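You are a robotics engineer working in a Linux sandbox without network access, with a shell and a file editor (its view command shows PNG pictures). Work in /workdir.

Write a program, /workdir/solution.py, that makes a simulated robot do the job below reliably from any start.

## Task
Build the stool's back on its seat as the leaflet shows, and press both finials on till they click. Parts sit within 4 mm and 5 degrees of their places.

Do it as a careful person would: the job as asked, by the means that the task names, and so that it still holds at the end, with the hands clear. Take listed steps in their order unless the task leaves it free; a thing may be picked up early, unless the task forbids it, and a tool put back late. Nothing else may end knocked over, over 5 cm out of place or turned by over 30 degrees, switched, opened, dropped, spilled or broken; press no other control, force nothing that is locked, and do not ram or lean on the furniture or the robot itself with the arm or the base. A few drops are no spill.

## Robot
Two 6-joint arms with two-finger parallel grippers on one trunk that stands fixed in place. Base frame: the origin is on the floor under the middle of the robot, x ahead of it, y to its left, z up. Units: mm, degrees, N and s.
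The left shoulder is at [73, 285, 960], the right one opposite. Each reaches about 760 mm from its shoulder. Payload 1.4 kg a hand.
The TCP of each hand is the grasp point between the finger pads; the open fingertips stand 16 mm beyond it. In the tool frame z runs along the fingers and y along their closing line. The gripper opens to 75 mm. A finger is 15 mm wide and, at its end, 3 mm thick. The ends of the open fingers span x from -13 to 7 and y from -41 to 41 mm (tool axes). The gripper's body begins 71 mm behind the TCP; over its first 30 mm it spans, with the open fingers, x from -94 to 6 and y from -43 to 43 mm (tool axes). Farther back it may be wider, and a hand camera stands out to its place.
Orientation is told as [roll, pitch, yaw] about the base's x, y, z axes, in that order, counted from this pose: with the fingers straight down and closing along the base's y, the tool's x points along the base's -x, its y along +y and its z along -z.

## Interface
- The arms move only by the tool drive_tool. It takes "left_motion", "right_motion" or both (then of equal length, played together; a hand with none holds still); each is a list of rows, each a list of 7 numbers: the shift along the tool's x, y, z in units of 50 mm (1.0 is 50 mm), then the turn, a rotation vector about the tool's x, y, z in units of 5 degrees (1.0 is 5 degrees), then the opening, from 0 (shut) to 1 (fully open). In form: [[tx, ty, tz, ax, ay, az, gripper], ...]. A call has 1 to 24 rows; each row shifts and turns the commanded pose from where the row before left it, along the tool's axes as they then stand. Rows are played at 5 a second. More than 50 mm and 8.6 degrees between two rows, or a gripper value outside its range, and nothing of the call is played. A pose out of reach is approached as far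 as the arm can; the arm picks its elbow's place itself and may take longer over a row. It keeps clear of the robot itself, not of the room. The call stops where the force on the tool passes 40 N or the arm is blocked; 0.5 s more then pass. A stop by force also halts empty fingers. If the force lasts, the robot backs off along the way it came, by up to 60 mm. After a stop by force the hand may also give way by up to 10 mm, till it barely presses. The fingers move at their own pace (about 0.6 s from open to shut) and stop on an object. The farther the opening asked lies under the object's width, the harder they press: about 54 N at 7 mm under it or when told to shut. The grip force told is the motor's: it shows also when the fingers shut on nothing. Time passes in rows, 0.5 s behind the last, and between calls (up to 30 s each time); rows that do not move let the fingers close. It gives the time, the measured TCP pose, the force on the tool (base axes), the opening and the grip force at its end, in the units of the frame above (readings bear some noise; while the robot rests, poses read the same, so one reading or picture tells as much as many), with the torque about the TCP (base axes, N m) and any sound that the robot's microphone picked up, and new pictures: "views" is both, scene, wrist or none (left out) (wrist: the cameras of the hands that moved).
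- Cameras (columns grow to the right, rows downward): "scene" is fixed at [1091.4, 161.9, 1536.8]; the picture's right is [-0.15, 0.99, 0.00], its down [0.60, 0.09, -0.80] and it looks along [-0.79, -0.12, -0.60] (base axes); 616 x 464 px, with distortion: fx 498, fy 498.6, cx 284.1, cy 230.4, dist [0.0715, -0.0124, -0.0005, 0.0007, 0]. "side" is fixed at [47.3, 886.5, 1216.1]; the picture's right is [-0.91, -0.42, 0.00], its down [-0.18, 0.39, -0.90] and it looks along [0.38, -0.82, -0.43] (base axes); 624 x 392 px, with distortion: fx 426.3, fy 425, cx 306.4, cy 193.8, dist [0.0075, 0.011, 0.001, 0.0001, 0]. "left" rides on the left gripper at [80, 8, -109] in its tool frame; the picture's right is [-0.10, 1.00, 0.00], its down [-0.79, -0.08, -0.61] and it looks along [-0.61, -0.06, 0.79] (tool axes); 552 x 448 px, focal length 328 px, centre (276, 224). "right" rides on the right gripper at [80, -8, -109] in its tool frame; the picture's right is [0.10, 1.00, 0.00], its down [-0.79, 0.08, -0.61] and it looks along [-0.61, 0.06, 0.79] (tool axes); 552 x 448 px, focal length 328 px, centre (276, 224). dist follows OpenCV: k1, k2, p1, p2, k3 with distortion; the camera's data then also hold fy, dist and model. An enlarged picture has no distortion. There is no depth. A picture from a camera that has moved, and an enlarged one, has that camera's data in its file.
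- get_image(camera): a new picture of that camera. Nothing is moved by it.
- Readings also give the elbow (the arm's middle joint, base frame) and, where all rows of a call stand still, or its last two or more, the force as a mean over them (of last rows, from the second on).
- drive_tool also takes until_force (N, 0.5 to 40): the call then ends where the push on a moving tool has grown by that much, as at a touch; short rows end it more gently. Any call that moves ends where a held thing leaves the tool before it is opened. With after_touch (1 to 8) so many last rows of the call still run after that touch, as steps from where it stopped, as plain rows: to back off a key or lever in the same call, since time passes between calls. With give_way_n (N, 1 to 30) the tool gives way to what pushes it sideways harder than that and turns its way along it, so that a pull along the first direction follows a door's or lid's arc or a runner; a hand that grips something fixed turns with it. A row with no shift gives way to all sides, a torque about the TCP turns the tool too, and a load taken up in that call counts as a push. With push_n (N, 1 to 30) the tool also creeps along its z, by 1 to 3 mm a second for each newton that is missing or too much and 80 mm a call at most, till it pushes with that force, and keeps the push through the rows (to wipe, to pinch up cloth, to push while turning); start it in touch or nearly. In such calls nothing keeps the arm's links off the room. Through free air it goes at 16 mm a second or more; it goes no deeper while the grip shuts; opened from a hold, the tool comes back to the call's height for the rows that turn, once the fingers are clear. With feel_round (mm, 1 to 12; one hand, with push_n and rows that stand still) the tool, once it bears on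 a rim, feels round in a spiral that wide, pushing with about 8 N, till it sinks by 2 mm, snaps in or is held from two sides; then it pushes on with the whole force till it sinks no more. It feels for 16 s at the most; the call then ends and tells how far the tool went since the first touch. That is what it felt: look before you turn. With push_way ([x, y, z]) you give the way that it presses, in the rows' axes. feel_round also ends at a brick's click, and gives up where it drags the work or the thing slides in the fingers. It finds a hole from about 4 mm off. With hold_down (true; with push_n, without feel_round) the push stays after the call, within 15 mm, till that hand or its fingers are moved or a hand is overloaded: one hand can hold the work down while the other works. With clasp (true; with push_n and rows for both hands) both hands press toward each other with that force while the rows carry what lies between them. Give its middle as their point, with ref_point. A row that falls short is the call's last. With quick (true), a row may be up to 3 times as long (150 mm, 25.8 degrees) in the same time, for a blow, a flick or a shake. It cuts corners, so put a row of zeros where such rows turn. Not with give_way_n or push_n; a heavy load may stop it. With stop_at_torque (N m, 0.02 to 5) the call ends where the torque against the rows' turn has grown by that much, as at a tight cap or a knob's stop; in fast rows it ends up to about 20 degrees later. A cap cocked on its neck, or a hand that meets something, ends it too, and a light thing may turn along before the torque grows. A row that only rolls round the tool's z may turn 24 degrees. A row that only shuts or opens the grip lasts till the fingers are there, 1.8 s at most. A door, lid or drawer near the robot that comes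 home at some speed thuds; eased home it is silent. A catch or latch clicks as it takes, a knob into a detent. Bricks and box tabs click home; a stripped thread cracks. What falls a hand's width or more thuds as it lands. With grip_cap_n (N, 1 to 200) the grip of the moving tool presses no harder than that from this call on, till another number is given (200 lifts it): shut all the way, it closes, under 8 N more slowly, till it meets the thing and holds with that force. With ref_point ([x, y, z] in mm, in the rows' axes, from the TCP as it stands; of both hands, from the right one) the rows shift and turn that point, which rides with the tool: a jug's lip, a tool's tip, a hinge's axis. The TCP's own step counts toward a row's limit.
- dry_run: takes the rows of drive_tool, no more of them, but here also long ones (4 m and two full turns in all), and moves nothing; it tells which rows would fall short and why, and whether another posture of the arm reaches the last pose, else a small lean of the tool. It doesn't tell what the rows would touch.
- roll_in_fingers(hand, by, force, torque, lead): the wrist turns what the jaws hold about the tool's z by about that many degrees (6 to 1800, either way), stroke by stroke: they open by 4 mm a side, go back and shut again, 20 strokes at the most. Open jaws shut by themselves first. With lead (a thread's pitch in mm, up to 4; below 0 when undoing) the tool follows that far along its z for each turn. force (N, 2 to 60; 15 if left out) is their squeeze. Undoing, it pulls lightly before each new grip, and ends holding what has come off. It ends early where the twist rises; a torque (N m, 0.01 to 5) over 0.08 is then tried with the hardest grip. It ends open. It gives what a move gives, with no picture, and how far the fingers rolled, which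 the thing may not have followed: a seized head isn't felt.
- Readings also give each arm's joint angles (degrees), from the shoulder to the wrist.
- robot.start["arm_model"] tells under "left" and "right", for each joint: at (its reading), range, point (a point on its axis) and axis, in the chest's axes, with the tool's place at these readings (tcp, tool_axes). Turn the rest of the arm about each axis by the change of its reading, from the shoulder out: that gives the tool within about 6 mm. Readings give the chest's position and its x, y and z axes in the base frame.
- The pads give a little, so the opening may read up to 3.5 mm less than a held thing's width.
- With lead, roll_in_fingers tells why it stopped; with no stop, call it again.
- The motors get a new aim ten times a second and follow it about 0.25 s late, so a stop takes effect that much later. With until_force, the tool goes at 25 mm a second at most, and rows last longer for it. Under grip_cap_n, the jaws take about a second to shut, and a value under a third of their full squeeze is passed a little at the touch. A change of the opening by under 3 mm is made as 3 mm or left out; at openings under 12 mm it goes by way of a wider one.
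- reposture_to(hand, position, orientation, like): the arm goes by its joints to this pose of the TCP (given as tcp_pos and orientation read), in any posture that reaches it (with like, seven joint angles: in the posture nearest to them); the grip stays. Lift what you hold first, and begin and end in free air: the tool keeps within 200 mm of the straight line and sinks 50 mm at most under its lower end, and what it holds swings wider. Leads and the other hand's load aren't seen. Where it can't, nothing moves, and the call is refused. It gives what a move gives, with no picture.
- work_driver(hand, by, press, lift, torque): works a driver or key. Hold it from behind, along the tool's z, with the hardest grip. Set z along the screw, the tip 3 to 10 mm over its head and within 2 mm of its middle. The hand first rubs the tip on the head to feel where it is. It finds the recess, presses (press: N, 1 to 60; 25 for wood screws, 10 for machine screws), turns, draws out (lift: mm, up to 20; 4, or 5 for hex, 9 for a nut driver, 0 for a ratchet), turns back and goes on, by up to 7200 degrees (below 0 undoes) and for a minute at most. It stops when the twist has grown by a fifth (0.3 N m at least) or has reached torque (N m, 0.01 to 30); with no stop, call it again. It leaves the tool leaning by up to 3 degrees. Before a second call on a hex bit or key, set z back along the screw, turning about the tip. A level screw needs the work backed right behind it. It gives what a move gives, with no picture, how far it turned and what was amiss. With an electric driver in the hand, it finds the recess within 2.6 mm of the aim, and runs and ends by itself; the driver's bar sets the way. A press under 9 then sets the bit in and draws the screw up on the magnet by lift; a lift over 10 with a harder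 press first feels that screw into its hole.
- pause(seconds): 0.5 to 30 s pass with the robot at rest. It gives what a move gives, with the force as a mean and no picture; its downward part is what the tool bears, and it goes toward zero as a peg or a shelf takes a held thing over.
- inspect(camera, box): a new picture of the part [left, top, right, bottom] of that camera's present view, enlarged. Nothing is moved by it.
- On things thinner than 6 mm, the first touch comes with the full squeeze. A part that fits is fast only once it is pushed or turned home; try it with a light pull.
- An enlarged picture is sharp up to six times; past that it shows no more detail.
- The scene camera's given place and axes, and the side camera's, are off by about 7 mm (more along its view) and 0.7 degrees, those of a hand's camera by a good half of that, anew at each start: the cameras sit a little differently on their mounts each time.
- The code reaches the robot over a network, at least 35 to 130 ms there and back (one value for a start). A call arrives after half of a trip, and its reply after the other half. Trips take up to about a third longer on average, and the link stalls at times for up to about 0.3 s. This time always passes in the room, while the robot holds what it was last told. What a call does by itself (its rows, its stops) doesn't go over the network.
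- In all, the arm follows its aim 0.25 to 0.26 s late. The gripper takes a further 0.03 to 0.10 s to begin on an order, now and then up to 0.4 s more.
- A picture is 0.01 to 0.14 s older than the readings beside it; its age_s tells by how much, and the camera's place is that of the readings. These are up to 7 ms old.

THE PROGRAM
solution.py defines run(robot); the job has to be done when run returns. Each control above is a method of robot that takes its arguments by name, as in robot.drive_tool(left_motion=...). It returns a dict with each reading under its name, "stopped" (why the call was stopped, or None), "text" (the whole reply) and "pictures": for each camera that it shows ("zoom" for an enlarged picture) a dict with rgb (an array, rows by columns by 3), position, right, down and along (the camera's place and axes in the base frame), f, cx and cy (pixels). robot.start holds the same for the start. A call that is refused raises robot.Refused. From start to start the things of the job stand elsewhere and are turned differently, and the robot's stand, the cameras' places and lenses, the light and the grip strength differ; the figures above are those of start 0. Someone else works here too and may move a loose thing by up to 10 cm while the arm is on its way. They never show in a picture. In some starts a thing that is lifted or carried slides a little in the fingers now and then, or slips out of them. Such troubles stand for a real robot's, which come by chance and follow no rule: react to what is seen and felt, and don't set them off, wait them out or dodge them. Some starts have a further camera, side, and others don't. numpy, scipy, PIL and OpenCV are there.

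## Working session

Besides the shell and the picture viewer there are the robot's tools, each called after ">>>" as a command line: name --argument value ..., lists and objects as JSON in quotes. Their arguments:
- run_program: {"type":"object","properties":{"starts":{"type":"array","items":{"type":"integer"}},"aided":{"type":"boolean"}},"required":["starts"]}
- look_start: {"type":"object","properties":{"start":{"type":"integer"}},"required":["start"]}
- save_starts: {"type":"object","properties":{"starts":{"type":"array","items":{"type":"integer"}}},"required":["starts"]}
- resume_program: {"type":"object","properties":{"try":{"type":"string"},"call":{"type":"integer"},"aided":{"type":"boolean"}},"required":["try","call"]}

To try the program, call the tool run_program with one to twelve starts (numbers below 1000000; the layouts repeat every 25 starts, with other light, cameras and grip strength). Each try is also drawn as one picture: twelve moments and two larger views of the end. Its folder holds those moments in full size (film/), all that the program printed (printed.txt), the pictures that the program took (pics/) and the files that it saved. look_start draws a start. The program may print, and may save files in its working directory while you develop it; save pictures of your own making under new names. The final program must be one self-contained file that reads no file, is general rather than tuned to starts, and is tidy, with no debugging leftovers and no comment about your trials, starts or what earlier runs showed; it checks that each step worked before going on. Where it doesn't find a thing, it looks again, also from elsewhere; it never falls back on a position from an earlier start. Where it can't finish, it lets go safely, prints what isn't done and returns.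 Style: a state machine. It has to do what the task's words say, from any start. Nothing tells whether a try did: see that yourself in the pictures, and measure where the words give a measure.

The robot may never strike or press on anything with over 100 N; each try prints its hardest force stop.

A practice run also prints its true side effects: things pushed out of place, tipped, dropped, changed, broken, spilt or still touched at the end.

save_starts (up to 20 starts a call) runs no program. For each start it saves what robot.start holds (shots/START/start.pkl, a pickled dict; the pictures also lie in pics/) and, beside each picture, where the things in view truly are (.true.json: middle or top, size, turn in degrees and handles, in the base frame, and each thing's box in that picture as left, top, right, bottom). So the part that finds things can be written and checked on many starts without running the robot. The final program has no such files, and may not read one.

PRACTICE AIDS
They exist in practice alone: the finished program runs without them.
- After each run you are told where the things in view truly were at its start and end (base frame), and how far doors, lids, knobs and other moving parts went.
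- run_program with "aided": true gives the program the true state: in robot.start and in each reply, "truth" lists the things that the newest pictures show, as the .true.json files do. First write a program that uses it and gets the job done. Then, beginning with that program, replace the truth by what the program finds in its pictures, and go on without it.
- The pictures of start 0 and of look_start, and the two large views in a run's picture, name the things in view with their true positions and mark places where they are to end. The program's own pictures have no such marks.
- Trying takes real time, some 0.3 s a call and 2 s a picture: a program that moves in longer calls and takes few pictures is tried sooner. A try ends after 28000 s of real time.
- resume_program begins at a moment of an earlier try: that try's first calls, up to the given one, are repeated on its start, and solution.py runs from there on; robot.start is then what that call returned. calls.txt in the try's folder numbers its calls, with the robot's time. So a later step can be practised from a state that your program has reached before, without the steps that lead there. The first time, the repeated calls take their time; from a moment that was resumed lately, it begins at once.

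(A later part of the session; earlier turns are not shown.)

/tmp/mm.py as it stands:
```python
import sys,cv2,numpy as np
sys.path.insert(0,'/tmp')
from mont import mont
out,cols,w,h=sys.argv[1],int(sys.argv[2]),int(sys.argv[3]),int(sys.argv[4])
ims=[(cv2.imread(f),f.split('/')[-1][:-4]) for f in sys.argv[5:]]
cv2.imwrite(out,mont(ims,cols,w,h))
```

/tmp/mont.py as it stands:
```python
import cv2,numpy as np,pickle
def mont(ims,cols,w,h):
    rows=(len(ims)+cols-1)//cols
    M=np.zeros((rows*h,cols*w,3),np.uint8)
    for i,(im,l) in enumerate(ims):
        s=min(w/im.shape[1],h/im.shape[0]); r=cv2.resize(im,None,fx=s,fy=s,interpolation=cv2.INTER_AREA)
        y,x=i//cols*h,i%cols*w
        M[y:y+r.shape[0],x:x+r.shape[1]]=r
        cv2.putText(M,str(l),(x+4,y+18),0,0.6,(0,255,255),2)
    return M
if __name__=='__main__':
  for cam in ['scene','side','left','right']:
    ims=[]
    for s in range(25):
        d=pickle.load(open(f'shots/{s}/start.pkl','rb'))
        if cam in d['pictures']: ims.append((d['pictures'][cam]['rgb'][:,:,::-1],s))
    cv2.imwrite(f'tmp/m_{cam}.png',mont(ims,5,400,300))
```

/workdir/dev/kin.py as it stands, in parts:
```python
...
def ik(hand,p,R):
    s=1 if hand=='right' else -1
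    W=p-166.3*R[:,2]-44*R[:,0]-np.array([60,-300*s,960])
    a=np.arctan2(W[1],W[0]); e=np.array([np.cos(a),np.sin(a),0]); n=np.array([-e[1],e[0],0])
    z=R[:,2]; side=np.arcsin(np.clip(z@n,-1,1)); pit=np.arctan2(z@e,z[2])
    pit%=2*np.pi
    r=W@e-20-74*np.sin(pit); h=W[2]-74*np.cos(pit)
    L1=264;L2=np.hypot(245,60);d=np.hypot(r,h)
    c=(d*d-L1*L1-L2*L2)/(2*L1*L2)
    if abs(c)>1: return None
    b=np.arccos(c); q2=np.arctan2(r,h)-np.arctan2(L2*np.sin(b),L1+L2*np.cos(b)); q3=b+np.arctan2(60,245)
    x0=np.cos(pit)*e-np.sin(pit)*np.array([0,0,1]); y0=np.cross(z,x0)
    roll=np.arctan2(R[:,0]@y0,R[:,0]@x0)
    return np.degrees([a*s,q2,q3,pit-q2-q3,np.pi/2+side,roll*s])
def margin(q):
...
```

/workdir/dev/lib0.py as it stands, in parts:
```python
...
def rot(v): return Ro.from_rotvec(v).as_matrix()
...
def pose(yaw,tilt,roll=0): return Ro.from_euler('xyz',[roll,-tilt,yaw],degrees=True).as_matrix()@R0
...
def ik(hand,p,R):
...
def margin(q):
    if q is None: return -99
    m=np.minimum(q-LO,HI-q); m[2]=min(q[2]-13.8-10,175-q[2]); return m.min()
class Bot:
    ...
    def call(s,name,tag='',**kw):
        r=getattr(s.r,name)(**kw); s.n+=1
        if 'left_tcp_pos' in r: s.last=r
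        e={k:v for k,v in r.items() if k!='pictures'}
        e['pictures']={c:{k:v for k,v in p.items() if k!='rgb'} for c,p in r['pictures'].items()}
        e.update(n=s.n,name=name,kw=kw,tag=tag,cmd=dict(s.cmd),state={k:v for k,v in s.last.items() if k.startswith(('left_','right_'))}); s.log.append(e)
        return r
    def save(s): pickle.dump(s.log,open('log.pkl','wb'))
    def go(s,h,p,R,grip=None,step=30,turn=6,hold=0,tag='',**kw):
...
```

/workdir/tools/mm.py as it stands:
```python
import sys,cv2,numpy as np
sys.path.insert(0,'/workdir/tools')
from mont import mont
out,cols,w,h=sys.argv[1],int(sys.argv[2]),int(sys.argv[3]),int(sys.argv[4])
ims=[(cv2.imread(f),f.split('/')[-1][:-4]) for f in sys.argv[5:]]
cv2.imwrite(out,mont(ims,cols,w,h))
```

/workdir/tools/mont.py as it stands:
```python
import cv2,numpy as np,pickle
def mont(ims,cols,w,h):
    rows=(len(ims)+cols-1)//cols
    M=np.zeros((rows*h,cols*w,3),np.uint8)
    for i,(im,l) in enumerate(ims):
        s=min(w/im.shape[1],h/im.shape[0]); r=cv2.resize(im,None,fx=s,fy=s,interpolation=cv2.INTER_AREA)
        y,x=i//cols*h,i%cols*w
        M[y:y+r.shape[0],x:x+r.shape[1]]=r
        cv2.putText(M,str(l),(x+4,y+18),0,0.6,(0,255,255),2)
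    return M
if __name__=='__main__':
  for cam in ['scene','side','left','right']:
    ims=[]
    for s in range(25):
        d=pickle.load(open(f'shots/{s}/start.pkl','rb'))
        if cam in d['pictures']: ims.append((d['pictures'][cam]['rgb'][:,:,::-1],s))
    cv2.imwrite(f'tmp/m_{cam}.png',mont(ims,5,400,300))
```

>>> run_program --starts '[1]' --aided true

```text
start 1: the program ran to its end; ended at 60 s after 63 calls; force stops 0; side effects: none; picture: runs/005_start1/film.png
truly, at the start (base frame, mm): back post middle [575.0, -390.0, 842.0], turned -90.0 degrees; spindle middle [505.0, -250.0, 827.0], turned -90.0 degrees; spindle middle [435.0, -320.0, 827.0], turned -90.0 degrees; spindle middle [505.0, -320.0, 827.0], turned -90.0 degrees; spindle middle [505.0, -390.0, 827.0], turned -90.0 degrees; spindle middle [575.0, -320.0, 827.0], turned -90.0 degrees; spindle middle [435.0, -250.0, 827.0], turned -90.0 degrees; back post middle [575.0, -250.0, 842.0], turned -90.0 degrees; back rail middle [453.0, 358.0, 756.0], turned 3.0 degrees; ball finial middle [535.0, -198.0, 754.0], turned 47.0 degrees; ball finial middle [303.0, -199.0, 754.0], turned -33.0 degrees; stool seat middle [458.0, 0.0, 754.0], turned -90.0 degrees
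truly, at the end (base frame, mm): back post middle [575.0, -390.0, 842.0], turned -90.0 degrees; spindle middle [505.0, -250.0, 827.0], turned -90.0 degrees; spindle middle [435.0, -320.0, 827.0], turned -90.0 degrees; spindle middle [505.0, -320.0, 827.0], turned -90.0 degrees; spindle middle [505.0, -390.0, 827.0], turned -90.0 degrees; spindle middle [575.0, -320.0, 827.0], turned -90.0 degrees; spindle middle [435.0, -250.0, 827.0], turned -90.0 degrees; back post middle [575.0, -250.0, 842.0], turned -90.0 degrees; back rail middle [453.0, 358.0, 756.0], turned 3.0 degrees; ball finial middle [535.0, -198.0, 754.0], turned 47.0 degrees; ball finial middle [303.0, -199.0, 754.0], turned -33.0 degrees; stool seat middle [458.0, 0.0, 754.0], turned -90.0 degrees; leaflet middle [781.0, 252.0, 873.0], turned -102.0 degrees
5, -10.5, 97.9, 4.5]
ax1 -1 t 41.1 err [-0.4  1.8  0.7] [-0.25  0.2   0.03] F [1.9, 2.2, -0.2] q [42.1, 26.4, 0.0, 104.7, -10.5, 97.8, 4.5]
ax1 -1 t 41.9 err [-0.2  2.5  0.6] [-0.25  0.2   0.03] F [1.9, 1.8, 1.0] q [42.0, 26.4, 0.0, 104.7, -10.5, 97.8, 4.5]
ax2 1 t 42.6 err [-0.2  2.4 -0.4] [-0.25  0.2   0.03] F [1.6, 1.2, -0.4] q [42.0, 26.4, 0.0, 104.7, -10.5, 97.8, 4.5]
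ax2 1 t 43.4 err [-0.2  2.3 -1.5] [-0.34  0.25 -0.06] F [2.1, 3.0, 1.4] q [42.0, 26.4, 0.0, 104.8, -10.5, 97.8, 4.5]
ax2 1 t 44.2 err [-0.2  2.4 -2.4] [-0.34  0.25 -0.06] F [2.6, 3.0, 0.0] q [42.0, 26.4, 0.0, 104.8, -10.5, 97.8, 4.5]
ax2 1 t 45.0 err [-0.3  2.4 -3.3] [-0.34  0.25 -0.06] F [2.7, 2.5, -0.6] q [42.0, 26.4, 0.0, 104.8, -10.5, 97.8, 4.5]
ax2 1 t 45.8 err [-0.3  2.3 -4.2] [-0.34  0.25 -0.06] F [1.8, 1.7, -1.3] q [42.0, 26.4, 0.0, 104.8, -10.5, 97.8, 4.5]
ax2 1 t 46.6 err [-0.3  2.3 -5.2] [-0.34  0.25 -0.06] F [1.5, 1.8, -1.0] q [42.0, 26.4, 0.0, 104.8, -10.4, 97.8, 4.5]
ax2 1 t 47.4 err [-0.3  2.2 -6.1] [-0.34  0.25 -0.06] F [1.7, 1.7, -1.0] q [42.0, 26.4, 0.0, 104.8, -10.4, 97.8, 4.5]
ax2 1 t 48.1 err [-0.3  2.2 -7. ] [-0.34  0.25 -0.06] F [1.4, 1.9, -1.0] q [42.0, 26.4, 0.0, 104.8, -10.4, 97.8, 4.5]
ax2 -1 t 49.0 err [-0.3  2.2 -6.1] [-0.34  0.25 -0.06] F [1.8, 2.2, -1.6] q [42.0, 26.3, 0.0, 104.8, -10.4, 97.8, 4.5]
ax2 -1 t 49.8 err [-0.3  2.1 -5.1] [-0.34  0.25 -0.06] F [3.1, 2.6, 0.0] q [42.0, 26.3, 0.0, 104.8, -10.5, 97.8, 4.5]
ax2 -1 t 50.5 err [-0.3  2.1 -4.2] [-0.34  0.25 -0.06] F [1.4, 2.6, -0.4] q [42.0, 26.3, 0.0, 104.8, -10.5, 97.8, 4.5]
ax2 -1 t 51.3 err [-0.2  2.  -3.3] [-0.34  0.25 -0.06] F [1.0, 2.3, 0.3] q [42.0, 26.4, 0.0, 104.8, -10.5, 97.8, 4.5]
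ax2 -1 t 52.1 err [-0.2  1.9 -2.3] [-0.34  0.25 -0.06] F [1.3, 2.7, 0.2] q [42.0, 26.4, 0.0, 104.8, -10.5, 97.8, 4.5]
ax2 -1 t 52.9 err [-0.5  2.2 -1.3] [-0.34  0.25 -0.06] F [1.8, 2.8, -0.3] q [42.0, 26.3, 0.0, 104.8, -10.5, 97.8, 4.5]
ax2 -1 t 53.6 err [-0.3  1.9 -0.5] [-0.34  0.25 -0.06] F [1.2, 1.8, 0.8] q [42.0, 26.4, 0.0, 104.8, -10.5, 97.8, 4.5]
ax2 -1 t 54.4 err [-0.6  1.2 -0.5] [-0.4   0.34 -0.06] F [2.2, 2.5, 1.0] q [42.0, 26.4, 0.0, 105.0, -10.5, 97.8, 4.5]
ax2 -1 t 55.2 err [-0.6  1.1  0.3] [-0.4   0.34 -0.06] F [2.0, 2.7, 0.5] q [42.0, 26.4, 0.0, 105.0, -10.5, 97.8, 4.5]
ax2 -1 t 56.0 err [-0.4  1.3  1.5] [-0.34  0.25 -0.06] F [2.3, 1.7, 0.8] q [41.9, 26.4, 0.0, 105.0, -10.7, 97.8, 4.5]
pause t 59.6 err [-0.4  1.   1.2] [-0.34  0.25 -0.06] F [2.1, 2.8, 1.2] q [41.9, 26.4, 0.0, 105.1, -10.8, 97.8, 4.5]
```

```bash
cd /workdir; cat $(ls -d runs/* | tail -1)/printed.txt
```

```text
zero t 1.0 err [-0.2 -0.1  0. ] [-0.1  0.   0. ] F [0.3, 0.1, -0.6] q [-51.6, 3.3, 0.0, 103.4, 73.2, 90.3, -51.0]
zero t 1.8 err [-0.2 -0.1  0. ] [-0.1  0.   0. ] F [-0.5, -0.5, -1.1] q [-51.6, 3.3, 0.0, 103.4, 73.2, 90.3, -51.0]
clock: 1.8
left_tcp_pos: [271.0, 31.7, 975.1]
left_orientation: [0.1, -0.6, -0.8]
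left_force: [-0.8, 0.0, -0.7]
left_mean force: [-0.05, 0.03, 0.32]
left_torque: [-0.02, -0.01, -0.03]
left_width: 75.0
left_finger_force: 0.1
left_joint angles: [46.8, 21.5, 0.0, 79.9, 78.2, 90.5, 46.0]
left_elbow: [139.9, 215.0, 1206.0]
right_tcp_pos: [194.1, -525.6, 970.7]
right_orientation: [-0.4, 0.2, -0.6]
right_force: [-0.5, -0.5, -1.1]
right_mean force: [0.17, 0.13, 0.11]
right_torque: [0.0, 0.0, -0.03]
right_width: 75.0
right_finger_force: 0.1
right_joint angles: [-51.6, 3.3, 0.0, 103.4, 73.2, 90.3, -51.0]
right_elbow: [81.7, -327.0, 1224.0]
right joints allow a turn about the tool's z of: [180.0, -60.0]
chest position: [-0.1, 0.1, 959.9]
chest axes: [[1.0, 0.0, 0.0], [0.0, 1.0, 0.0], [0.0, 0.0, 1.0]]
a t 6.2 err [-4.5 -2.7  2.5] [-0.74  0.99  1.27] F [1.5, -1.6, 2.6] q [-31.1, -21.4, 0.0, 112.4, 68.0, 78.0, -30.2]
b t 8.9 err [-6.5 -3.8 -2.6] [-0.12  0.74  0.53] F [-2.8, -2.1, -2.8] q [37.1, -0.1, 0.0, 96.9, 59.1, 92.5, 6.1]
c t 11.3 err [-4.1 -4.9  0.8] [-0.27  1.37  0.06] F [-1.1, -1.2, 1.4] q [41.4, 25.6, 0.0, 105.1, -9.2, 96.8, 4.8]
zero t 12.2 err [-2.5 -4.   2.9] [ 0.06  0.75 -0.02] F [-1.5, -2.1, 0.6] q [41.4, 25.6, 0.0, 105.1, -9.9, 97.1, 4.7]
zero t 13.1 err [-2.5 -3.9  2.9] [ 0.06  0.75 -0.02] F [-1.8, -1.2, 1.3] q [41.4, 25.7, 0.0, 105.1, -9.9, 97.1, 4.7]
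ax0 1 t 13.9 err [-3.4 -3.8  2.9] [ 0.06  0.75 -0.02] F [-2.3, -3.1, 1.0] q [41.4, 25.7, 0.0, 105.1, -9.9, 97.1, 4.7]
ax0 1 t 14.7 err [-4.4 -3.8  2.8] [ 0.06  0.75 -0.02] F [-2.7, -2.7, 1.5] q [41.4, 25.7, 0.0, 105.1, -10.0, 97.1, 4.7]
ax0 1 t 15.4 err [-5.2 -3.9  1.3] [-0.04  0.81 -0.01] F [-3.5, -3.8, 1.0] q [41.4, 25.9, 0.0, 105.1, -10.0, 97.1, 4.7]
ax0 1 t 16.2 err [-6.1 -3.8  1.3] [-0.04  0.81 -0.01] F [-3.9, -2.9, 1.3] q [41.4, 25.9, 0.0, 105.1, -10.0, 97.1, 4.7]
ax0 1 t 17.0 err [-6.8 -4.3  0.1] [-0.18  0.84  0.02] F [-3.8, -3.8, 0.4] q [41.4, 26.1, 0.0, 105.1, -10.1, 97.0, 4.6]
ax0 1 t 17.8 err [-6.4 -3.9  1.1] [-0.07  0.67  0.02] F [-5.1, -4.2, 1.2] q [41.3, 26.2, 0.0, 104.8, -10.1, 97.0, 4.5]
ax0 1 t 18.6 err [-6.9 -4.   1.2] [-0.11  0.64 -0.07] F [-4.5, -3.9, 0.3] q [41.3, 26.2, 0.0, 104.7, -10.1, 97.0, 4.5]
ax0 1 t 19.5 err [-6.4 -3.2  1.8] [-0.06  0.56 -0.07] F [-4.6, -4.0, 0.6] q [41.2, 26.4, 0.0, 104.3, -10.1, 97.0, 4.4]
ax0 -1 t 20.3 err [-5.5 -2.9  2. ] [-0.    0.47 -0.07] F [-4.2, -2.8, 0.4] q [41.3, 26.4, 0.0, 104.3, -10.1, 97.0, 4.4]
ax0 -1 t 21.1 err [-4.7 -2.7  2. ] [-0.    0.47 -0.07] F [-2.5, -3.5, 0.1] q [41.3, 26.4, 0.0, 104.3, -10.1, 97.0, 4.4]
ax0 -1 t 21.8 err [-3.7 -2.1  2.2] [-0.01  0.47  0.03] F [-1.9, -3.1, 1.1] q [41.3, 26.4, 0.0, 104.3, -10.1, 97.0, 4.5]
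ax0 -1 t 22.6 err [-3.1 -1.5  2.1] [-0.01  0.47  0.03] F [-0.6, -2.1, 0.4] q [41.4, 26.4, 0.0, 104.3, -10.1, 97.1, 4.5]
ax0 -1 t 23.4 err [-2.2 -1.4  2.2] [-0.01  0.47  0.13] F [-0.1, -0.8, 1.4] q [41.4, 26.4, 0.0, 104.3, -10.1, 97.1, 4.5]
ax0 -1 t 24.2 err [-1.3 -1.3  2.2] [-0.01  0.47  0.13] F [0.5, -0.1, 0.2] q [41.5, 26.4, 0.0, 104.3, -10.1, 97.1, 4.5]
ax0 -1 t 25.0 err [-0.1 -1.   2.5] [0.05 0.39 0.03] F [0.2, 0.7, 1.4] q [41.5, 26.4, 0.0, 104.3, -10.2, 97.1, 4.5]
ax0 -1 t 25.8 err [ 1.  -0.7  3. ] [0.1  0.3  0.03] F [1.4, 0.4, 1.3] q [41.5, 26.4, 0.0, 104.3, -10.3, 97.1, 4.5]
ax0 -1 t 26.5 err [ 1.6 -0.6  2.6] [0.1  0.3  0.13] F [2.0, 1.9, 1.0] q [41.5, 26.4, 0.0, 104.4, -10.4, 97.2, 4.5]
ax0 -1 t 27.4 err [ 1.4 -0.5  1.9] [0.06 0.28 0.15] F [2.1, 1.1, 1.2] q [41.7, 26.4, 0.0, 104.6, -10.5, 97.2, 4.5]
ax1 1 t 28.5 err [ 0.7 -0.4  1.6] [0.02 0.25 0.16] F [2.3, 0.8, 1.7] q [41.8, 26.4, 0.0, 104.6, -10.5, 97.4, 4.5]
ax1 1 t 29.3 err [ 0.6 -1.3  1.5] [0.02 0.25 0.26] F [1.6, 0.5, 1.0] q [41.8, 26.4, 0.0, 104.6, -10.5, 97.4, 4.5]
ax1 1 t 30.1 err [-0.1 -1.8  1.4] [-0.08  0.31  0.27] F [0.7, -0.1, 0.7] q [42.0, 26.4, 0.0, 104.6, -10.5, 97.5, 4.5]
ax1 1 t 30.9 err [-0.3 -2.6  1.3] [-0.12  0.28  0.19] F [-0.3, -1.0, 0.2] q [42.0, 26.4, 0.0, 104.6, -10.5, 97.6, 4.5]
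ax1 1 t 31.7 err [-0.3 -3.6  1.3] [-0.12  0.28  0.19] F [-1.0, -1.4, -0.3] q [42.0, 26.5, 0.0, 104.6, -10.5, 97.6, 4.5]
ax1 1 t 32.5 err [-0.9 -3.9  1.4] [-0.11  0.17  0.2 ] F [-2.8, -2.8, -0.2] q [42.2, 26.5, 0.0, 104.6, -10.5, 97.7, 4.5]
ax1 1 t 33.2 err [-1.1 -4.6  1.4] [-0.15  0.14  0.21] F [-2.7, -3.0, 1.1] q [42.2, 26.5, 0.0, 104.6, -10.5, 97.8, 4.5]
ax1 1 t 34.0 err [-1.9 -4.3  1.3] [-0.19  0.11  0.23] F [-2.5, -2.6, 0.3] q [42.4, 26.5, 0.0, 104.5, -10.5, 97.9, 4.5]
ax1 -1 t 34.8 err [-1.8 -3.3  1.4] [-0.19  0.11  0.23] F [-2.6, -3.2, -1.0] q [42.4, 26.5, 0.0, 104.5, -10.5, 97.9, 4.5]
ax1 -1 t 35.6 err [-1.6 -2.5  1.5] [-0.19  0.11  0.23] F [-2.3, -3.3, 0.9] q [42.4, 26.5, 0.0, 104.5, -10.5, 97.9, 4.5]
ax1 -1 t 36.4 err [-1.6 -1.4  1.6] [-0.19  0.11  0.23] F [-1.9, -1.7, 0.5] q [42.4, 26.5, 0.0, 104.5, -10.5, 97.9, 4.5]
ax1 -1 t 37.2 err [-1.4 -0.7  1.7] [-0.19  0.11  0.23] F [-1.4, -0.5, 0.7] q [42.3, 26.5, 0.0, 104.5, -10.5, 97.9, 4.5]
ax1 -1 t 38.0 err [-1.  -0.3  1.9] [-0.19  0.11  0.13] F [-0.3, 0.4, 0.8] q [42.2, 26.5, 0.0, 104.5, -10.5, 97.9, 4.5]
ax1 -1 t 38.7 err [-0.8  0.4  1.9] [-0.19  0.11  0.13] F [1.4, 0.7, 1.3] q [42.2, 26.5, 0.0, 104.5, -10.5, 97.9, 4.5]
ax1 -1 t 39.5 err [-0.1  0.5  1.7] [-0.19  0.11  0.03] F [1.4, 1.0, 0.5] q [42.1, 26.5, 0.0, 104.5, -10.5, 97.9, 4.5]
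ax1 -1 t 40.3 err [0.1 1.2 1.6] [-0.19  0.11  0.03] F [1.5, 1.3, 1.6] q [42.1, 26.5, 0.0, 104.5, -10.5, 97.9, 4.5]
ax1 -1 t 41.1 err [-0.4  1.8  0.7] [-0.25  0.2   0.03] F [1.9, 2.2, -0.2] q [42.1, 26.4, 0.0, 104.7, -10.5, 97.8, 4.5]
ax1 -1 t 41.9 err [-0.2  2.5  0.6] [-0.25  0.2   0.03] F [1.9, 1.8, 1.0] q [42.0, 26.4, 0.0, 104.7, -10.5, 97.8, 4.5]
ax2 1 t 42.6 err [-0.2  2.4 -0.4] [-0.25  0.2   0.03] F [1.6, 1.2, -0.4] q [42.0, 26.4, 0.0, 104.7, -10.5, 97.8, 4.5]
ax2 1 t 43.4 err [-0.2  2.3 -1.5] [-0.34  0.25 -0.06] F [2.1, 3.0, 1.4] q [42.0, 26.4, 0.0, 104.8, -10.5, 97.8, 4.5]
ax2 1 t 44.2 err [-0.2  2.4 -2.4] [-0.34  0.25 -0.06] F [2.6, 3.0, 0.0] q [42.0, 26.4, 0.0, 104.8, -10.5, 97.8, 4.5]
ax2 1 t 45.0 err [-0.3  2.4 -3.3] [-0.34  0.25 -0.06] F [2.7, 2.5, -0.6] q [42.0, 26.4, 0.0, 104.8, -10.5, 97.8, 4.5]
ax2 1 t 45.8 err [-0.3  2.3 -4.2] [-0.34  0.25 -0.06] F [1.8, 1.7, -1.3] q [42.0, 26.4, 0.0, 104.8, -10.5, 97.8, 4.5]
ax2 1 t 46.6 err [-0.3  2.3 -5.2] [-0.34  0.25 -0.06] F [1.5, 1.8, -1.0] q [42.0, 26.4, 0.0, 104.8, -10.4, 97.8, 4.5]
ax2 1 t 47.4 err [-0.3  2.2 -6.1] [-0.34  0.25 -0.06] F [1.7, 1.7, -1.0] q [42.0, 26.4, 0.0, 104.8, -10.4, 97.8, 4.5]
ax2 1 t 48.1 err [-0.3  2.2 -7. ] [-0.34  0.25 -0.06] F [1.4, 1.9, -1.0] q [42.0, 26.4, 0.0, 104.8, -10.4, 97.8, 4.5]
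ax2 -1 t 49.0 err [-0.3  2.2 -6.1] [-0.34  0.25 -0.06] F [1.8, 2.2, -1.6] q [42.0, 26.3, 0.0, 104.8, -10.4, 97.8, 4.5]
ax2 -1 t 49.8 err [-0.3  2.1 -5.1] [-0.34  0.25 -0.06] F [3.1, 2.6, 0.0] q [42.0, 26.3, 0.0, 104.8, -10.5, 97.8, 4.5]
ax2 -1 t 50.5 err [-0.3  2.1 -4.2] [-0.34  0.25 -0.06] F [1.4, 2.6, -0.4] q [42.0, 26.3, 0.0, 104.8, -10.5, 97.8, 4.5]
ax2 -1 t 51.3 err [-0.2  2.  -3.3] [-0.34  0.25 -0.06] F [1.0, 2.3, 0.3] q [42.0, 26.4, 0.0, 104.8, -10.5, 97.8, 4.5]
ax2 -1 t 52.1 err [-0.2  1.9 -2.3] [-0.34  0.25 -0.06] F [1.3, 2.7, 0.2] q [42.0, 26.4, 0.0, 104.8, -10.5, 97.8, 4.5]
ax2 -1 t 52.9 err [-0.5  2.2 -1.3] [-0.34  0.25 -0.06] F [1.8, 2.8, -0.3] q [42.0, 26.3, 0.0, 104.8, -10.5, 97.8, 4.5]
ax2 -1 t 53.6 err [-0.3  1.9 -0.5] [-0.34  0.25 -0.06] F [1.2, 1.8, 0.8] q [42.0, 26.4, 0.0, 104.8, -10.5, 97.8, 4.5]
ax2 -1 t 54.4 err [-0.6  1.2 -0.5] [-0.4   0.34 -0.06] F [2.2, 2.5, 1.0] q [42.0, 26.4, 0.0, 105.0, -10.5, 97.8, 4.5]
ax2 -1 t 55.2 err [-0.6  1.1  0.3] [-0.4   0.34 -0.06] F [2.0, 2.7, 0.5] q [42.0, 26.4, 0.0, 105.0, -10.5, 97.8, 4.5]
ax2 -1 t 56.0 err [-0.4  1.3  1.5] [-0.34  0.25 -0.06] F [2.3, 1.7, 0.8] q [41.9, 26.4, 0.0, 105.0, -10.7, 97.8, 4.5]
pause t 59.6 err [-0.4  1.   1.2] [-0.34  0.25 -0.06] F [2.1, 2.8, 1.2] q [41.9, 26.4, 0.0, 105.1, -10.8, 97.8, 4.5]
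```

```bash
cd /workdir; sed -i 's/np.pi\/2+side,roll/np.pi\/2+side*s,roll/' dev/kin.py; cat >> dev/lib0.py <<'E'
def campose(h,p,R):
    s=1 if h=='left' else -1
    A=np.array([[-0.0985*s,0.9951,0.0],[-0.786,-0.0778*s,-0.6133],[-0.6103,-0.0604*s,0.7898]]).T
    return p+R@np.array([80,8*s,-109.]),R@A
def things(r,name): return [t for t in r['truth'] if t['name']==name]
E
cat > dev/e2.py <<'E'
def run(robot):
    b=Bot(robot); rng=np.random.default_rng(1)
    c=np.array(things(robot.start,'stool seat')[0]['centre'])
    H=np.array([[c[0]-7.5+135*np.cos(a),c[1]+135*np.sin(a),768] for a in np.radians(np.linspace(-65,65,8))])
    park={'left':([260,420,1040],pose(10,25)),'right':([260,-420,1040],pose(-10,25))}
    for h in park: b.go(h,*park[h])
    for h in ['right','left']:
        k=0; base=np.array([60,300 if h=='left' else -300])
        b.go(h,[330,base[1]/3,1040],pose(-base[1]/10,25))
        while k<22:
            p=np.array([c[0]+rng.uniform(-180,110),c[1]+rng.uniform(-150,150),rng.uniform(840,1020)])
            az=np.degrees(np.arctan2(p[1]-base[1],p[0]-base[0]))
            R=pose(az+rng.uniform(-50,50),rng.uniform(-10,55),rng.uniform(-10,10))
            if margin(ik(h,p,R))<5 or p[0]<260: continue
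            if h=='right' and p[1]<c[1]-30 and p[2]<990: continue
            if h=='left' and p[1]<c[1]-80 : continue
            C,A=campose(h,p,R); X=(H-C)@A; u=X[:,:2]/X[:,2:]*328+[276,224]
            ok=(u[:,0]>15)&(u[:,0]<537)&(u[:,1]>15)&((u[:,1]<170)|((abs(u[:,0]-276)<70)&(u[:,1]<300)))
            if ok.sum()<8: continue
            b.go(h,p,R,hold=2,views='wrist',tag='cal'); k+=1
            if k in(3,9):
                for j in (0,3):
                    b.call('inspect',camera=h,box=[int(u[j,0]-46),int(u[j,1]-37),int(u[j,0]+46),int(u[j,1]+37)])
        b.go(h,[330,base[1]/3,1040],pose(-base[1]/10,25))
        b.go(h,*park[h])
    b.save()
E
cat dev/lib0.py dev/e2.py > solution.py
```

```text
(no output)
```

>>> run_program --starts '[1,11]' --aided true

```text
start 1: the program ran to its end; ended at 114 s after 60 calls; force stops 0; side effects: none; picture: runs/006_start1/film.png
truly, at the start (base frame, mm): back post middle [575.0, -390.0, 842.0], turned -90.0 degrees; spindle middle [505.0, -250.0, 827.0], turned -90.0 degrees; spindle middle [435.0, -320.0, 827.0], turned -90.0 degrees; spindle middle [505.0, -320.0, 827.0], turned -90.0 degrees; spindle middle [505.0, -390.0, 827.0], turned -90.0 degrees; spindle middle [575.0, -320.0, 827.0], turned -90.0 degrees; spindle middle [435.0, -250.0, 827.0], turned -90.0 degrees; back post middle [575.0, -250.0, 842.0], turned -90.0 degrees; back rail middle [453.0, 358.0, 756.0], turned 3.0 degrees; ball finial middle [535.0, -198.0, 754.0], turned 47.0 degrees; ball finial middle [303.0, -199.0, 754.0], turned -33.0 degrees; stool seat middle [458.0, 0.0, 754.0], turned -90.0 degrees
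truly, at the end (base frame, mm): back post middle [575.0, -390.0, 842.0], turned -90.0 degrees; spindle middle [505.0, -250.0, 827.0], turned -90.0 degrees; spindle middle [435.0, -320.0, 827.0], turned -90.0 degrees; spindle middle [505.0, -320.0, 827.0], turned -90.0 degrees; spindle middle [505.0, -390.0, 827.0], turned -90.0 degrees; spindle middle [575.0, -320.0, 827.0], turned -90.0 degrees; spindle middle [435.0, -250.0, 827.0], turned -90.0 degrees; back post middle [575.0, -250.0, 842.0], turned -90.0 degrees; back rail middle [453.0, 358.0, 756.0], turned 3.0 degrees; ball finial middle [535.0, -198.0, 754.0], turned 47.0 degrees; ball finial middle [303.0, -199.0, 754.0], turned -33.0 degrees

start 11: the program crashed; ended at 15 s after 7 calls; force stops 0; side effects: none; picture: runs/006_start11/film.png
truly, at the start (base frame, mm): back post middle [575.0, -290.0, 842.0], turned -90.0 degrees; spindle middle [505.0, -150.0, 827.0], turned -90.0 degrees; spindle middle [435.0, -220.0, 827.0], turned -90.0 degrees; spindle middle [505.0, -220.0, 827.0], turned -90.0 degrees; spindle middle [505.0, -290.0, 827.0], turned -90.0 degrees; spindle middle [575.0, -220.0, 827.0], turned -90.0 degrees; spindle middle [435.0, -150.0, 827.0], turned -90.0 degrees; back post middle [575.0, -150.0, 842.0], turned -90.0 degrees; back rail middle [506.0, 460.0, 756.0], turned 62.0 degrees; ball finial middle [344.0, -97.0, 754.0], turned 144.0 degrees; ball finial middle [707.0, -106.0, 754.0], turned -47.0 degrees; stool seat middle [458.0, 100.0, 754.0], turned -90.0 degrees
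truly, at the end (base frame, mm): back post middle [575.0, -290.0, 842.0], turned -90.0 degrees; spindle middle [505.0, -150.0, 827.0], turned -90.0 degrees; spindle middle [435.0, -220.0, 827.0], turned -90.0 degrees; spindle middle [505.0, -220.0, 827.0], turned -90.0 degrees; spindle middle [505.0, -290.0, 827.0], turned -90.0 degrees; spindle middle [575.0, -220.0, 827.0], turned -90.0 degrees; spindle middle [435.0, -150.0, 827.0], turned -90.0 degrees; back post middle [575.0, -150.0, 842.0], turned -90.0 degrees; back rail middle [506.0, 460.0, 756.0], turned 62.0 degrees; ball finial middle [344.0, -97.0, 754.0], turned 144.0 degrees; ball finial middle [707.0, -106.0, 754.0], turned -47.0 degrees; stool seat middle [458.0, 100.0, 754.0], turned -90.0 degrees
Traceback (most recent call last):
  File "solution.py", line 80, in run
    b.call('inspect',camera=h,box=[int(u[j,0]-46),int(u[j,1]-37),int(u[j,0]+46),int(u[j,1]+37)])
    ~~~~~~^^^^^^^^^^^^^^^^^^^^^^^^^^^^^^^^^^^^^^^^^^^^^^^^^^^^^^^^^^^^^^^^^^^^^^^^^^^^^^^^^^^^^^
  File "solution.py", line 33, in call
    r=getattr(s.r,name)(**kw); s.n+=1
Refused: -19 is not a number from 0 to 448
```

```bash
cd /workdir; ls runs; D=$(ls -d runs/*start1 | tail -1); ls $D/pics | grep png | tr '\n' ' '; python3 tools/mm.py tmp/a.png 5 400 325 $(ls $D/pics/*.png | grep -v 000 | head -20)
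```

```text
002_start1
004_start0
005_start1
006_start1
006_start11
000_left.png 000_right.png 000_scene.png 000_side.png 005_right.png 006_right.png 008_right.png 009_zoom.png 010_zoom.png 011_right.png 012_right.png 014_right.png 015_right.png 016_right.png 018_right.png 019_zoom.png 020_zoom.png 021_right.png 022_right.png 024_right.png 025_right.png 026_right.png 028_right.png 029_right.png 031_right.png 032_right.png 033_right.png 035_right.png 036_right.png 037_right.png 043_left.png 044_left.png 045_left.png 047_zoom.png 048_zoom.png 049_left.png 050_left.png 051_left.png 053_left.png 054_left.png 055_left.png 057_zoom.png 058_zoom.png 059_left.png 060_left.png 061_left.png 063_left.png 064_left.png 065_left.png 067_left.png 068_left.png 070_left.png 071_left.png 072_left.png 074_left.png 075_left.png 
```

View /workdir/tmp/a.png

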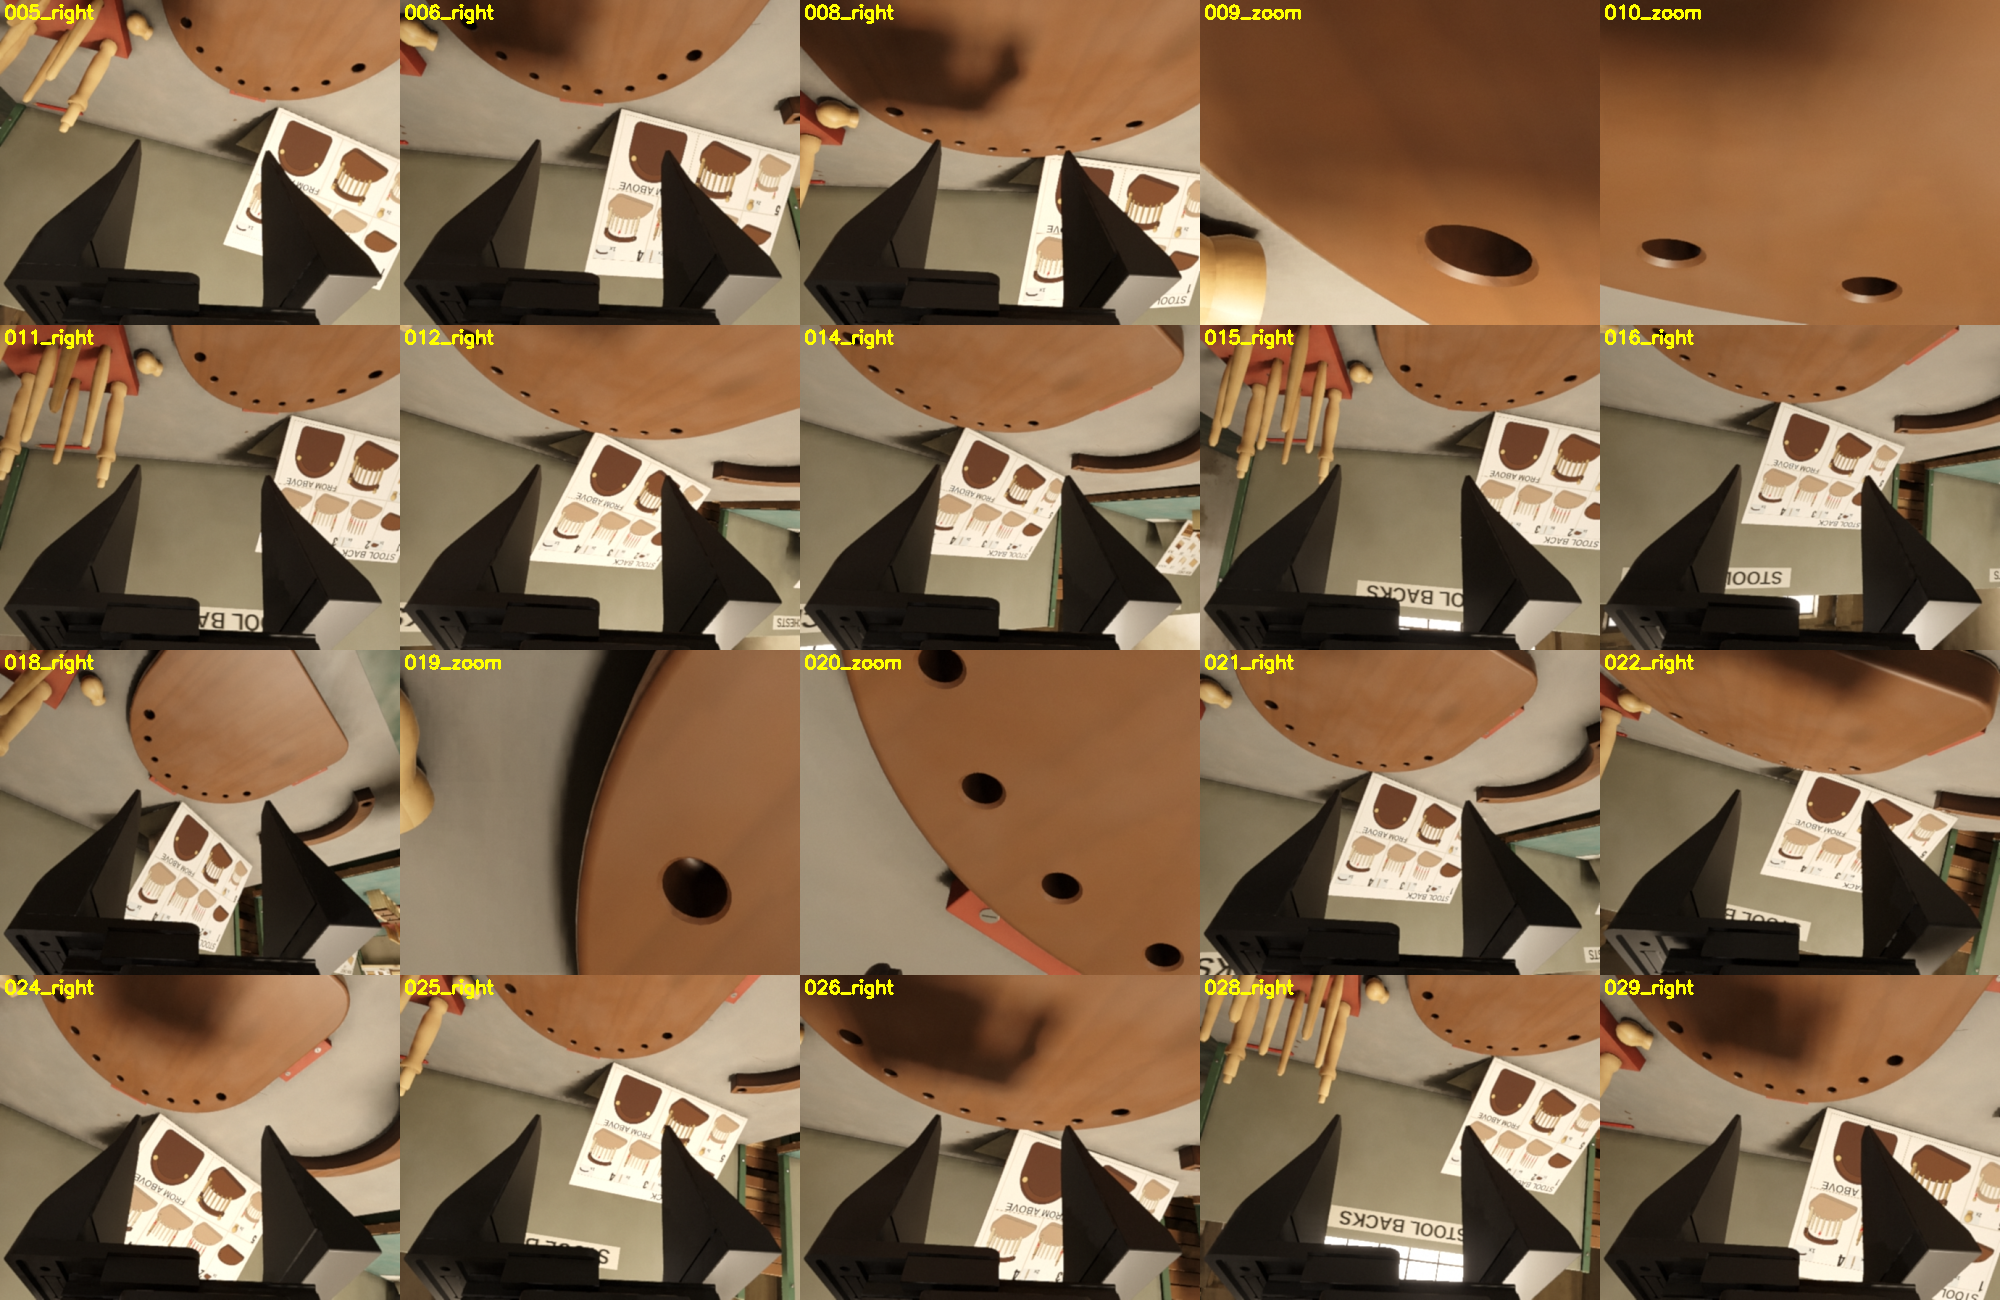

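```bash
cd /workdir; cat > dev/an1.py <<'E'
import sys,glob,json,pickle,cv2,numpy as np
sys.path.insert(0,'dev')
from lib0 import *
from scipy.optimize import least_squares
from scipy import ndimage as ni
def load(D):
    log=pickle.load(open(D+'/log.pkl','rb')); out=[]
    for e in log:
        for c,p in e['pictures'].items():
            p=dict(p); p['rgb']=cv2.imread(f"{D}/pics/{e['n']:03d}_{c}.png")[:,:,::-1]; p['e']=e; p['cam']=c; out.append(p)
    return out
def CA(p): return np.array(p['position']),np.array([p['right'],p['down'],p['along']]).T
def proj(C,A,p,X):
    Y=(X-C)@A; return Y[...,:2]/Y[...,2:]*p['f']+[p['cx'],p['cy']]
def blobs(rgb):
    r=rgb[:,:,0].astype(np.float32); g=cv2.GaussianBlur(r,(0,0),0.6)
    bg=cv2.medianBlur(cv2.morphologyEx(rgb[:,:,0],cv2.MORPH_CLOSE,cv2.getStructuringElement(cv2.MORPH_ELLIPSE,(27,27))),5).astype(np.float32)
    q=g/(bg+1); lab,n=ni.label(q<0.62); out=[]
    for i,sl in enumerate(ni.find_objects(lab)):
        m=lab==i+1
        if not 6<m.sum()<700: continue
        ring=ni.binary_dilation(m,iterations=4)&~ni.binary_dilation(m,iterations=2)
        c=np.median(rgb[ring].astype(float),0)
        if not(c[0]>1.25*c[1] and c[1]>1.1*c[2]): continue
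        w=np.clip((0.8-q)/0.4,0,1)*ni.binary_dilation(m,iterations=1); y,x=np.indices(m.shape)
        out.append([(w*x).sum()/w.sum(),(w*y).sum()/w.sum(),w.sum()])
    return np.array(out)
def pattern(r,a1,a2,a3,a4,z=0):
    a=np.radians([-a4,-a3,-a2,-a1,a1,a2,a3,a4]); return np.c_[r*np.cos(a),r*np.sin(a),np.zeros(8)+z]
if __name__=='__main__':
    D=sys.argv[1]; P=[p for p in load(D) if p['cam']!='zoom']
    c=np.array([458-7.5,0,767.3]); H=pattern(135,9.3,27.9,46.4,65)+c; V=[]
    for p in P:
        B=blobs(p['rgb']); C,A=CA(p); u=proj(C,A,p,H)
        if len(B)<8: continue
        best=max(((np.exp(-np.linalg.norm((u+b[:2]-u[j])[:,None]-B[None,:,:2],axis=2).min(1)**2/200).sum(),tuple(b[:2]-u[j])) for b in B for j in range(8)))
        d=np.linalg.norm((u+best[1])[:,None]-B[None,:,:2],axis=2); j=d.argmin(1)
        if len(set(j))<8 or d.min(1).max()>25: continue
        V.append((p,B[j,:2]))
    print(len(V),len(P))
    def res(x):
        H=pattern(135,*x[:4])+c; H[[0,7],:2]=c[:2]+(H[[0,7],:2]-c[:2])*x[4]; o=[]
        for i,(p,u) in enumerate(V):
            C,A=CA(p); y=x[7+6*i:13+6*i]; o.append((proj(C+y[:3],rot(np.radians(y[3:]))@A,p,H)-u-x[5:7]*0).ravel())
        return np.concatenate(o)
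    x=np.r_[9.3,27.9,46.4,65,1,0,0,np.zeros(6*len(V))]
    s=least_squares(res,x,loss='soft_l1',f_scale=0.3); print(s.x[:7],np.std(s.fun))
    for i,(p,u) in enumerate(V):
        y=s.x[7+6*i:13+6*i]; print(p['cam'],p['e']['n'],y,np.array(p['e'][p['cam']+'_joint angles'])[[0,1,3,4,5,6]],'%.2f'%np.std(s.fun[16*i:16*i+16]))
    pickle.dump([({k:v for k,v in p.items() if k!='rgb'},u) for p,u in V],open(D+'/V.pkl','wb'))
E
python3 dev/an1.py runs/006_start1
```

```text
[ WARN:0@0.894] global loadsave.cpp:275 findDecoder imread_('runs/006_start1/pics/004_right.png'): can't open/read file: check file path/integrity
Traceback (most recent call last):
  File "/workdir/dev/an1.py", line 31, in <module>
    D=sys.argv[1]; P=[p for p in load(D) if p['cam']!='zoom']
                                 ~~~~^^^
  File "/workdir/dev/an1.py", line 10, in load
    p=dict(p); p['rgb']=cv2.imread(f"{D}/pics/{e['n']:03d}_{c}.png")[:,:,::-1]; p['e']=e; p['cam']=c; out.append(p)
                        ~~~~~~~~~~~~~~~~~~~~~~~~~~~~~~~~~~~~~~~~~~~~^^^^^^^^^^
TypeError: 'NoneType' object is not subscriptable
```

```bash
cd /workdir; head -12 runs/006_start1/calls.txt; python3 - <<'E'
s=open('dev/an1.py').read()
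s=s.replace("out=[]\n    for e in log:","out=[]\n    fs={c:[f for f in sorted(glob.glob(f'{D}/pics/*_{c}.png'),key=lambda f:int(f.split('/')[-1].split('_')[0])) if '/000_' not in f] for c in ('left','right','zoom','scene','side')}\n    for e in log:")
s=s.replace("""p['rgb']=cv2.imread(f"{D}/pics/{e['n']:03d}_{c}.png")""","p['file']=fs[c].pop(0); p['rgb']=cv2.imread(p['file'])")
open('dev/an1.py','w').write(s)
E
python3 dev/an1.py runs/006_start1
```

```text
1 3.6 s drive_tool
2 5.2 s drive_tool
3 8.0 s drive_tool
4 10.2 s drive_tool
5 12.0 s drive_tool
6 14.1 s drive_tool
7 14.2 s inspect
8 14.3 s inspect
9 16.5 s drive_tool
10 18.7 s drive_tool
11 20.4 s drive_tool
12 22.6 s drive_tool
42 44
[  9.8   29.33  48.9   68.51   1.   111.19  27.01] 0.21863513227890422
right 4 [-4.98 -9.99  0.87 -3.57  0.58  0.28] [ 43.9  23.8  69.   68.6 115.2  37.4] 0.06
right 5 [-2.1  -7.09 -2.39 -3.91  0.72  0.06] [ 44.3  36.   67.   52.2 108.1  39.7] 0.08
right 6 [-3.13 -8.41 -6.19 -3.85  1.32  0.23] [ 41.9  27.2 102.8  20.7 107.9  39.5] 0.05
right 9 [-6.05 -7.14 -0.39 -3.53  1.19 -0.09] [ 37.2  -1.5 106.5  42.9 110.1  33.5] 0.05
right 10 [-0.46 -9.31 -2.43 -4.14  0.77 -0.96] [ 48.2  13.6 118.    6.3 110.5  15.8] 0.14
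right 11 [-1.54 -7.03 -2.51 -4.48  0.22 -0.95] [ 52.5   5.1 118.5  16.2 107.   18. ] 0.09
right 12 [ -5.78 -11.47  -3.85  -3.65   0.51   0.33] [ 48.   -9.3 114.2  45.7 120.3  46.2] 0.09
right 13 [-0.96 -9.14 -4.94 -4.26 -0.22 -0.75] [ 60.6   1.8 118.   19.5 119.2  33. ] 0.09
right 14 [-5.48 -7.53  8.29 -3.98  0.88  0.06] [29.1 11.4 82.9 66.6 85.4 -9.3] 0.03
right 17 [-3.95 -7.93 -2.48 -4.26 -0.03  0.02] [ 55.8   6.1 106.3  37.  107.7  31.5] 0.04
right 19 [-3.55 -6.88  0.23 -3.98 -0.32  0.5 ] [ 54.3  44.9  46.5  75.  106.6  26.9] 0.06
right 20 [-3.19 -6.02 -2.99 -4.43 -0.15 -0.18] [ 59.7  17.9  79.5  59.3 120.6  45.6] 0.06
right 21 [ -0.05 -10.14  -3.6   -3.73   1.11   0.18] [ 42.3  35.1  92.4  22.3 108.2  26.2] 0.13
right 22 [-5.58 -9.09  0.91 -3.57  0.75 -0.64] [ 42.4 -18.9 120.1  40.8 117.   26.1] 0.08
right 23 [-0.86 -8.05 -2.68 -3.81  0.58  0.33] [ 47.9  47.7  52.   64.1 113.   46.9] 0.10
right 24 [-5.6  -6.18  0.79 -3.78  0.61  0.52] [40.6 31.3 59.4 73.4 98.  27.9] 0.05
right 25 [-2.79 -7.86 -3.68 -3.96  0.8   0.24] [ 45.7  27.9  87.1  43.1 102.8  37.9] 0.08
right 26 [-4.91 -3.76  0.22 -3.99  0.69  0.17] [ 43.2  26.9  71.6  61.  104.   29.2] 0.09
right 27 [-3.44 -9.92 -3.55 -4.19  0.06 -0.03] [ 59.6   2.8 107.9  43.6 128.1  48.4] 0.05
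right 28 [-3.55 -3.22 -4.82 -4.07  0.17 -0.21] [ 49.4  38.5  61.8  56.7 119.4  45.9] 0.98
right 29 [-3.86 -4.85 -2.64 -3.89  0.6   0.37] [ 44.9  34.2  61.5  64.9 105.6  44. ] 0.11
left 33 [-20.73   0.76   9.24  -1.03  -1.45  -1.36] [ 47.1  43.1  43.3  74.6 112.3  46.1] 0.05
left 34 [-22.25   3.88   4.94  -0.76  -0.95  -1.53] [ 58.5  29.7  86.5  36.4 120.8  40.6] 0.05
left 35 [-25.25   2.99   3.34  -0.74  -0.88  -1.81] [ 58.   17.2 108.6  27.7 136.9  50.9] 0.08
left 38 [-19.48   3.68   9.51  -0.31  -1.77  -0.67] [ 39.   15.1 105.2  27.2 104.6  17.5] 0.10
left 39 [-18.46  -1.46   6.59  -0.05  -1.65  -0.33] [ 41.7  39.2  76.8  38.4 114.4  28.6] 0.27
left 40 [-20.68   8.63   8.41   0.03  -1.77  -0.82] [ 29.9   1.6 132.1   4.2 100.7  12.9] 0.14
left 41 [-19.26   6.54   8.9   -0.06  -2.5   -0.74] [30.1 20.4 96.3 31.3 93.3 12.3] 0.18
left 42 [-14.29  12.79  14.59   0.36  -2.01  -0.79] [ 22.3   9.1 107.9  28.8  85.  -19.8] 0.06
left 43 [-15.    12.87   5.13  -0.22  -1.94  -1.39] [ 40.1   7.7 133.6 -10.6  94.9   6.3] 0.18
left 46 [-17.59   2.24   5.95  -1.    -1.53  -1.57] [ 42.   49.5  64.1  44.1 110.9  42.1] 0.12
left 47 [-20.35   5.3    5.62  -0.51  -1.64  -1.12] [ 49.7  17.9  98.4  28.4 108.7  34.1] 0.06
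left 48 [-21.39  10.24   6.59  -0.09  -1.88  -0.89] [ 36.5 -15.1 149.1  -4.7 103.    9.3] 0.38
left 49 [-22.41   2.28  10.57  -1.34  -1.77  -1.24] [ 43.3  17.9  77.1  72.4 112.8  46.6] 0.05
left 50 [-19.14   7.82  10.3   -0.41  -2.38  -1.  ] [34.5  8.8 90.1 58.7 87.6  6.4] 0.11
left 51 [-24.82   6.5    5.54  -0.55  -1.36  -1.27] [ 54.1 -19.7 136.8  24.5 123.2  41.2] 0.08
left 52 [-31.37  -3.08  19.88   1.9   -3.2    0.86] [19.2 26.6 81.  46.1 87.3 15.5] 0.63
left 53 [-24.9    5.19   8.47  -0.81  -1.49  -1.36] [ 53.8 -13.1 116.1  41.8 113.4  39. ] 0.08
left 54 [-17.12   6.82  14.59  -0.18  -2.45  -0.79] [31.2 15.  78.5 67.4 85.5 -8.7] 0.13
left 55 [-17.64   9.98   6.32  -0.38  -1.82  -1.3 ] [ 41.7   8.6 117.6  15.2  99.9  16.1] 0.06
left 57 [-19.34   3.81   8.29  -1.05  -1.38  -1.22] [ 45.2  27.9  83.5  49.7 115.   38.4] 0.06
left 58 [-17.66   8.56  14.6    0.47  -2.04  -0.3 ] [21.4 17.3 95.2 42.8 82.8  5.6] 0.15
```

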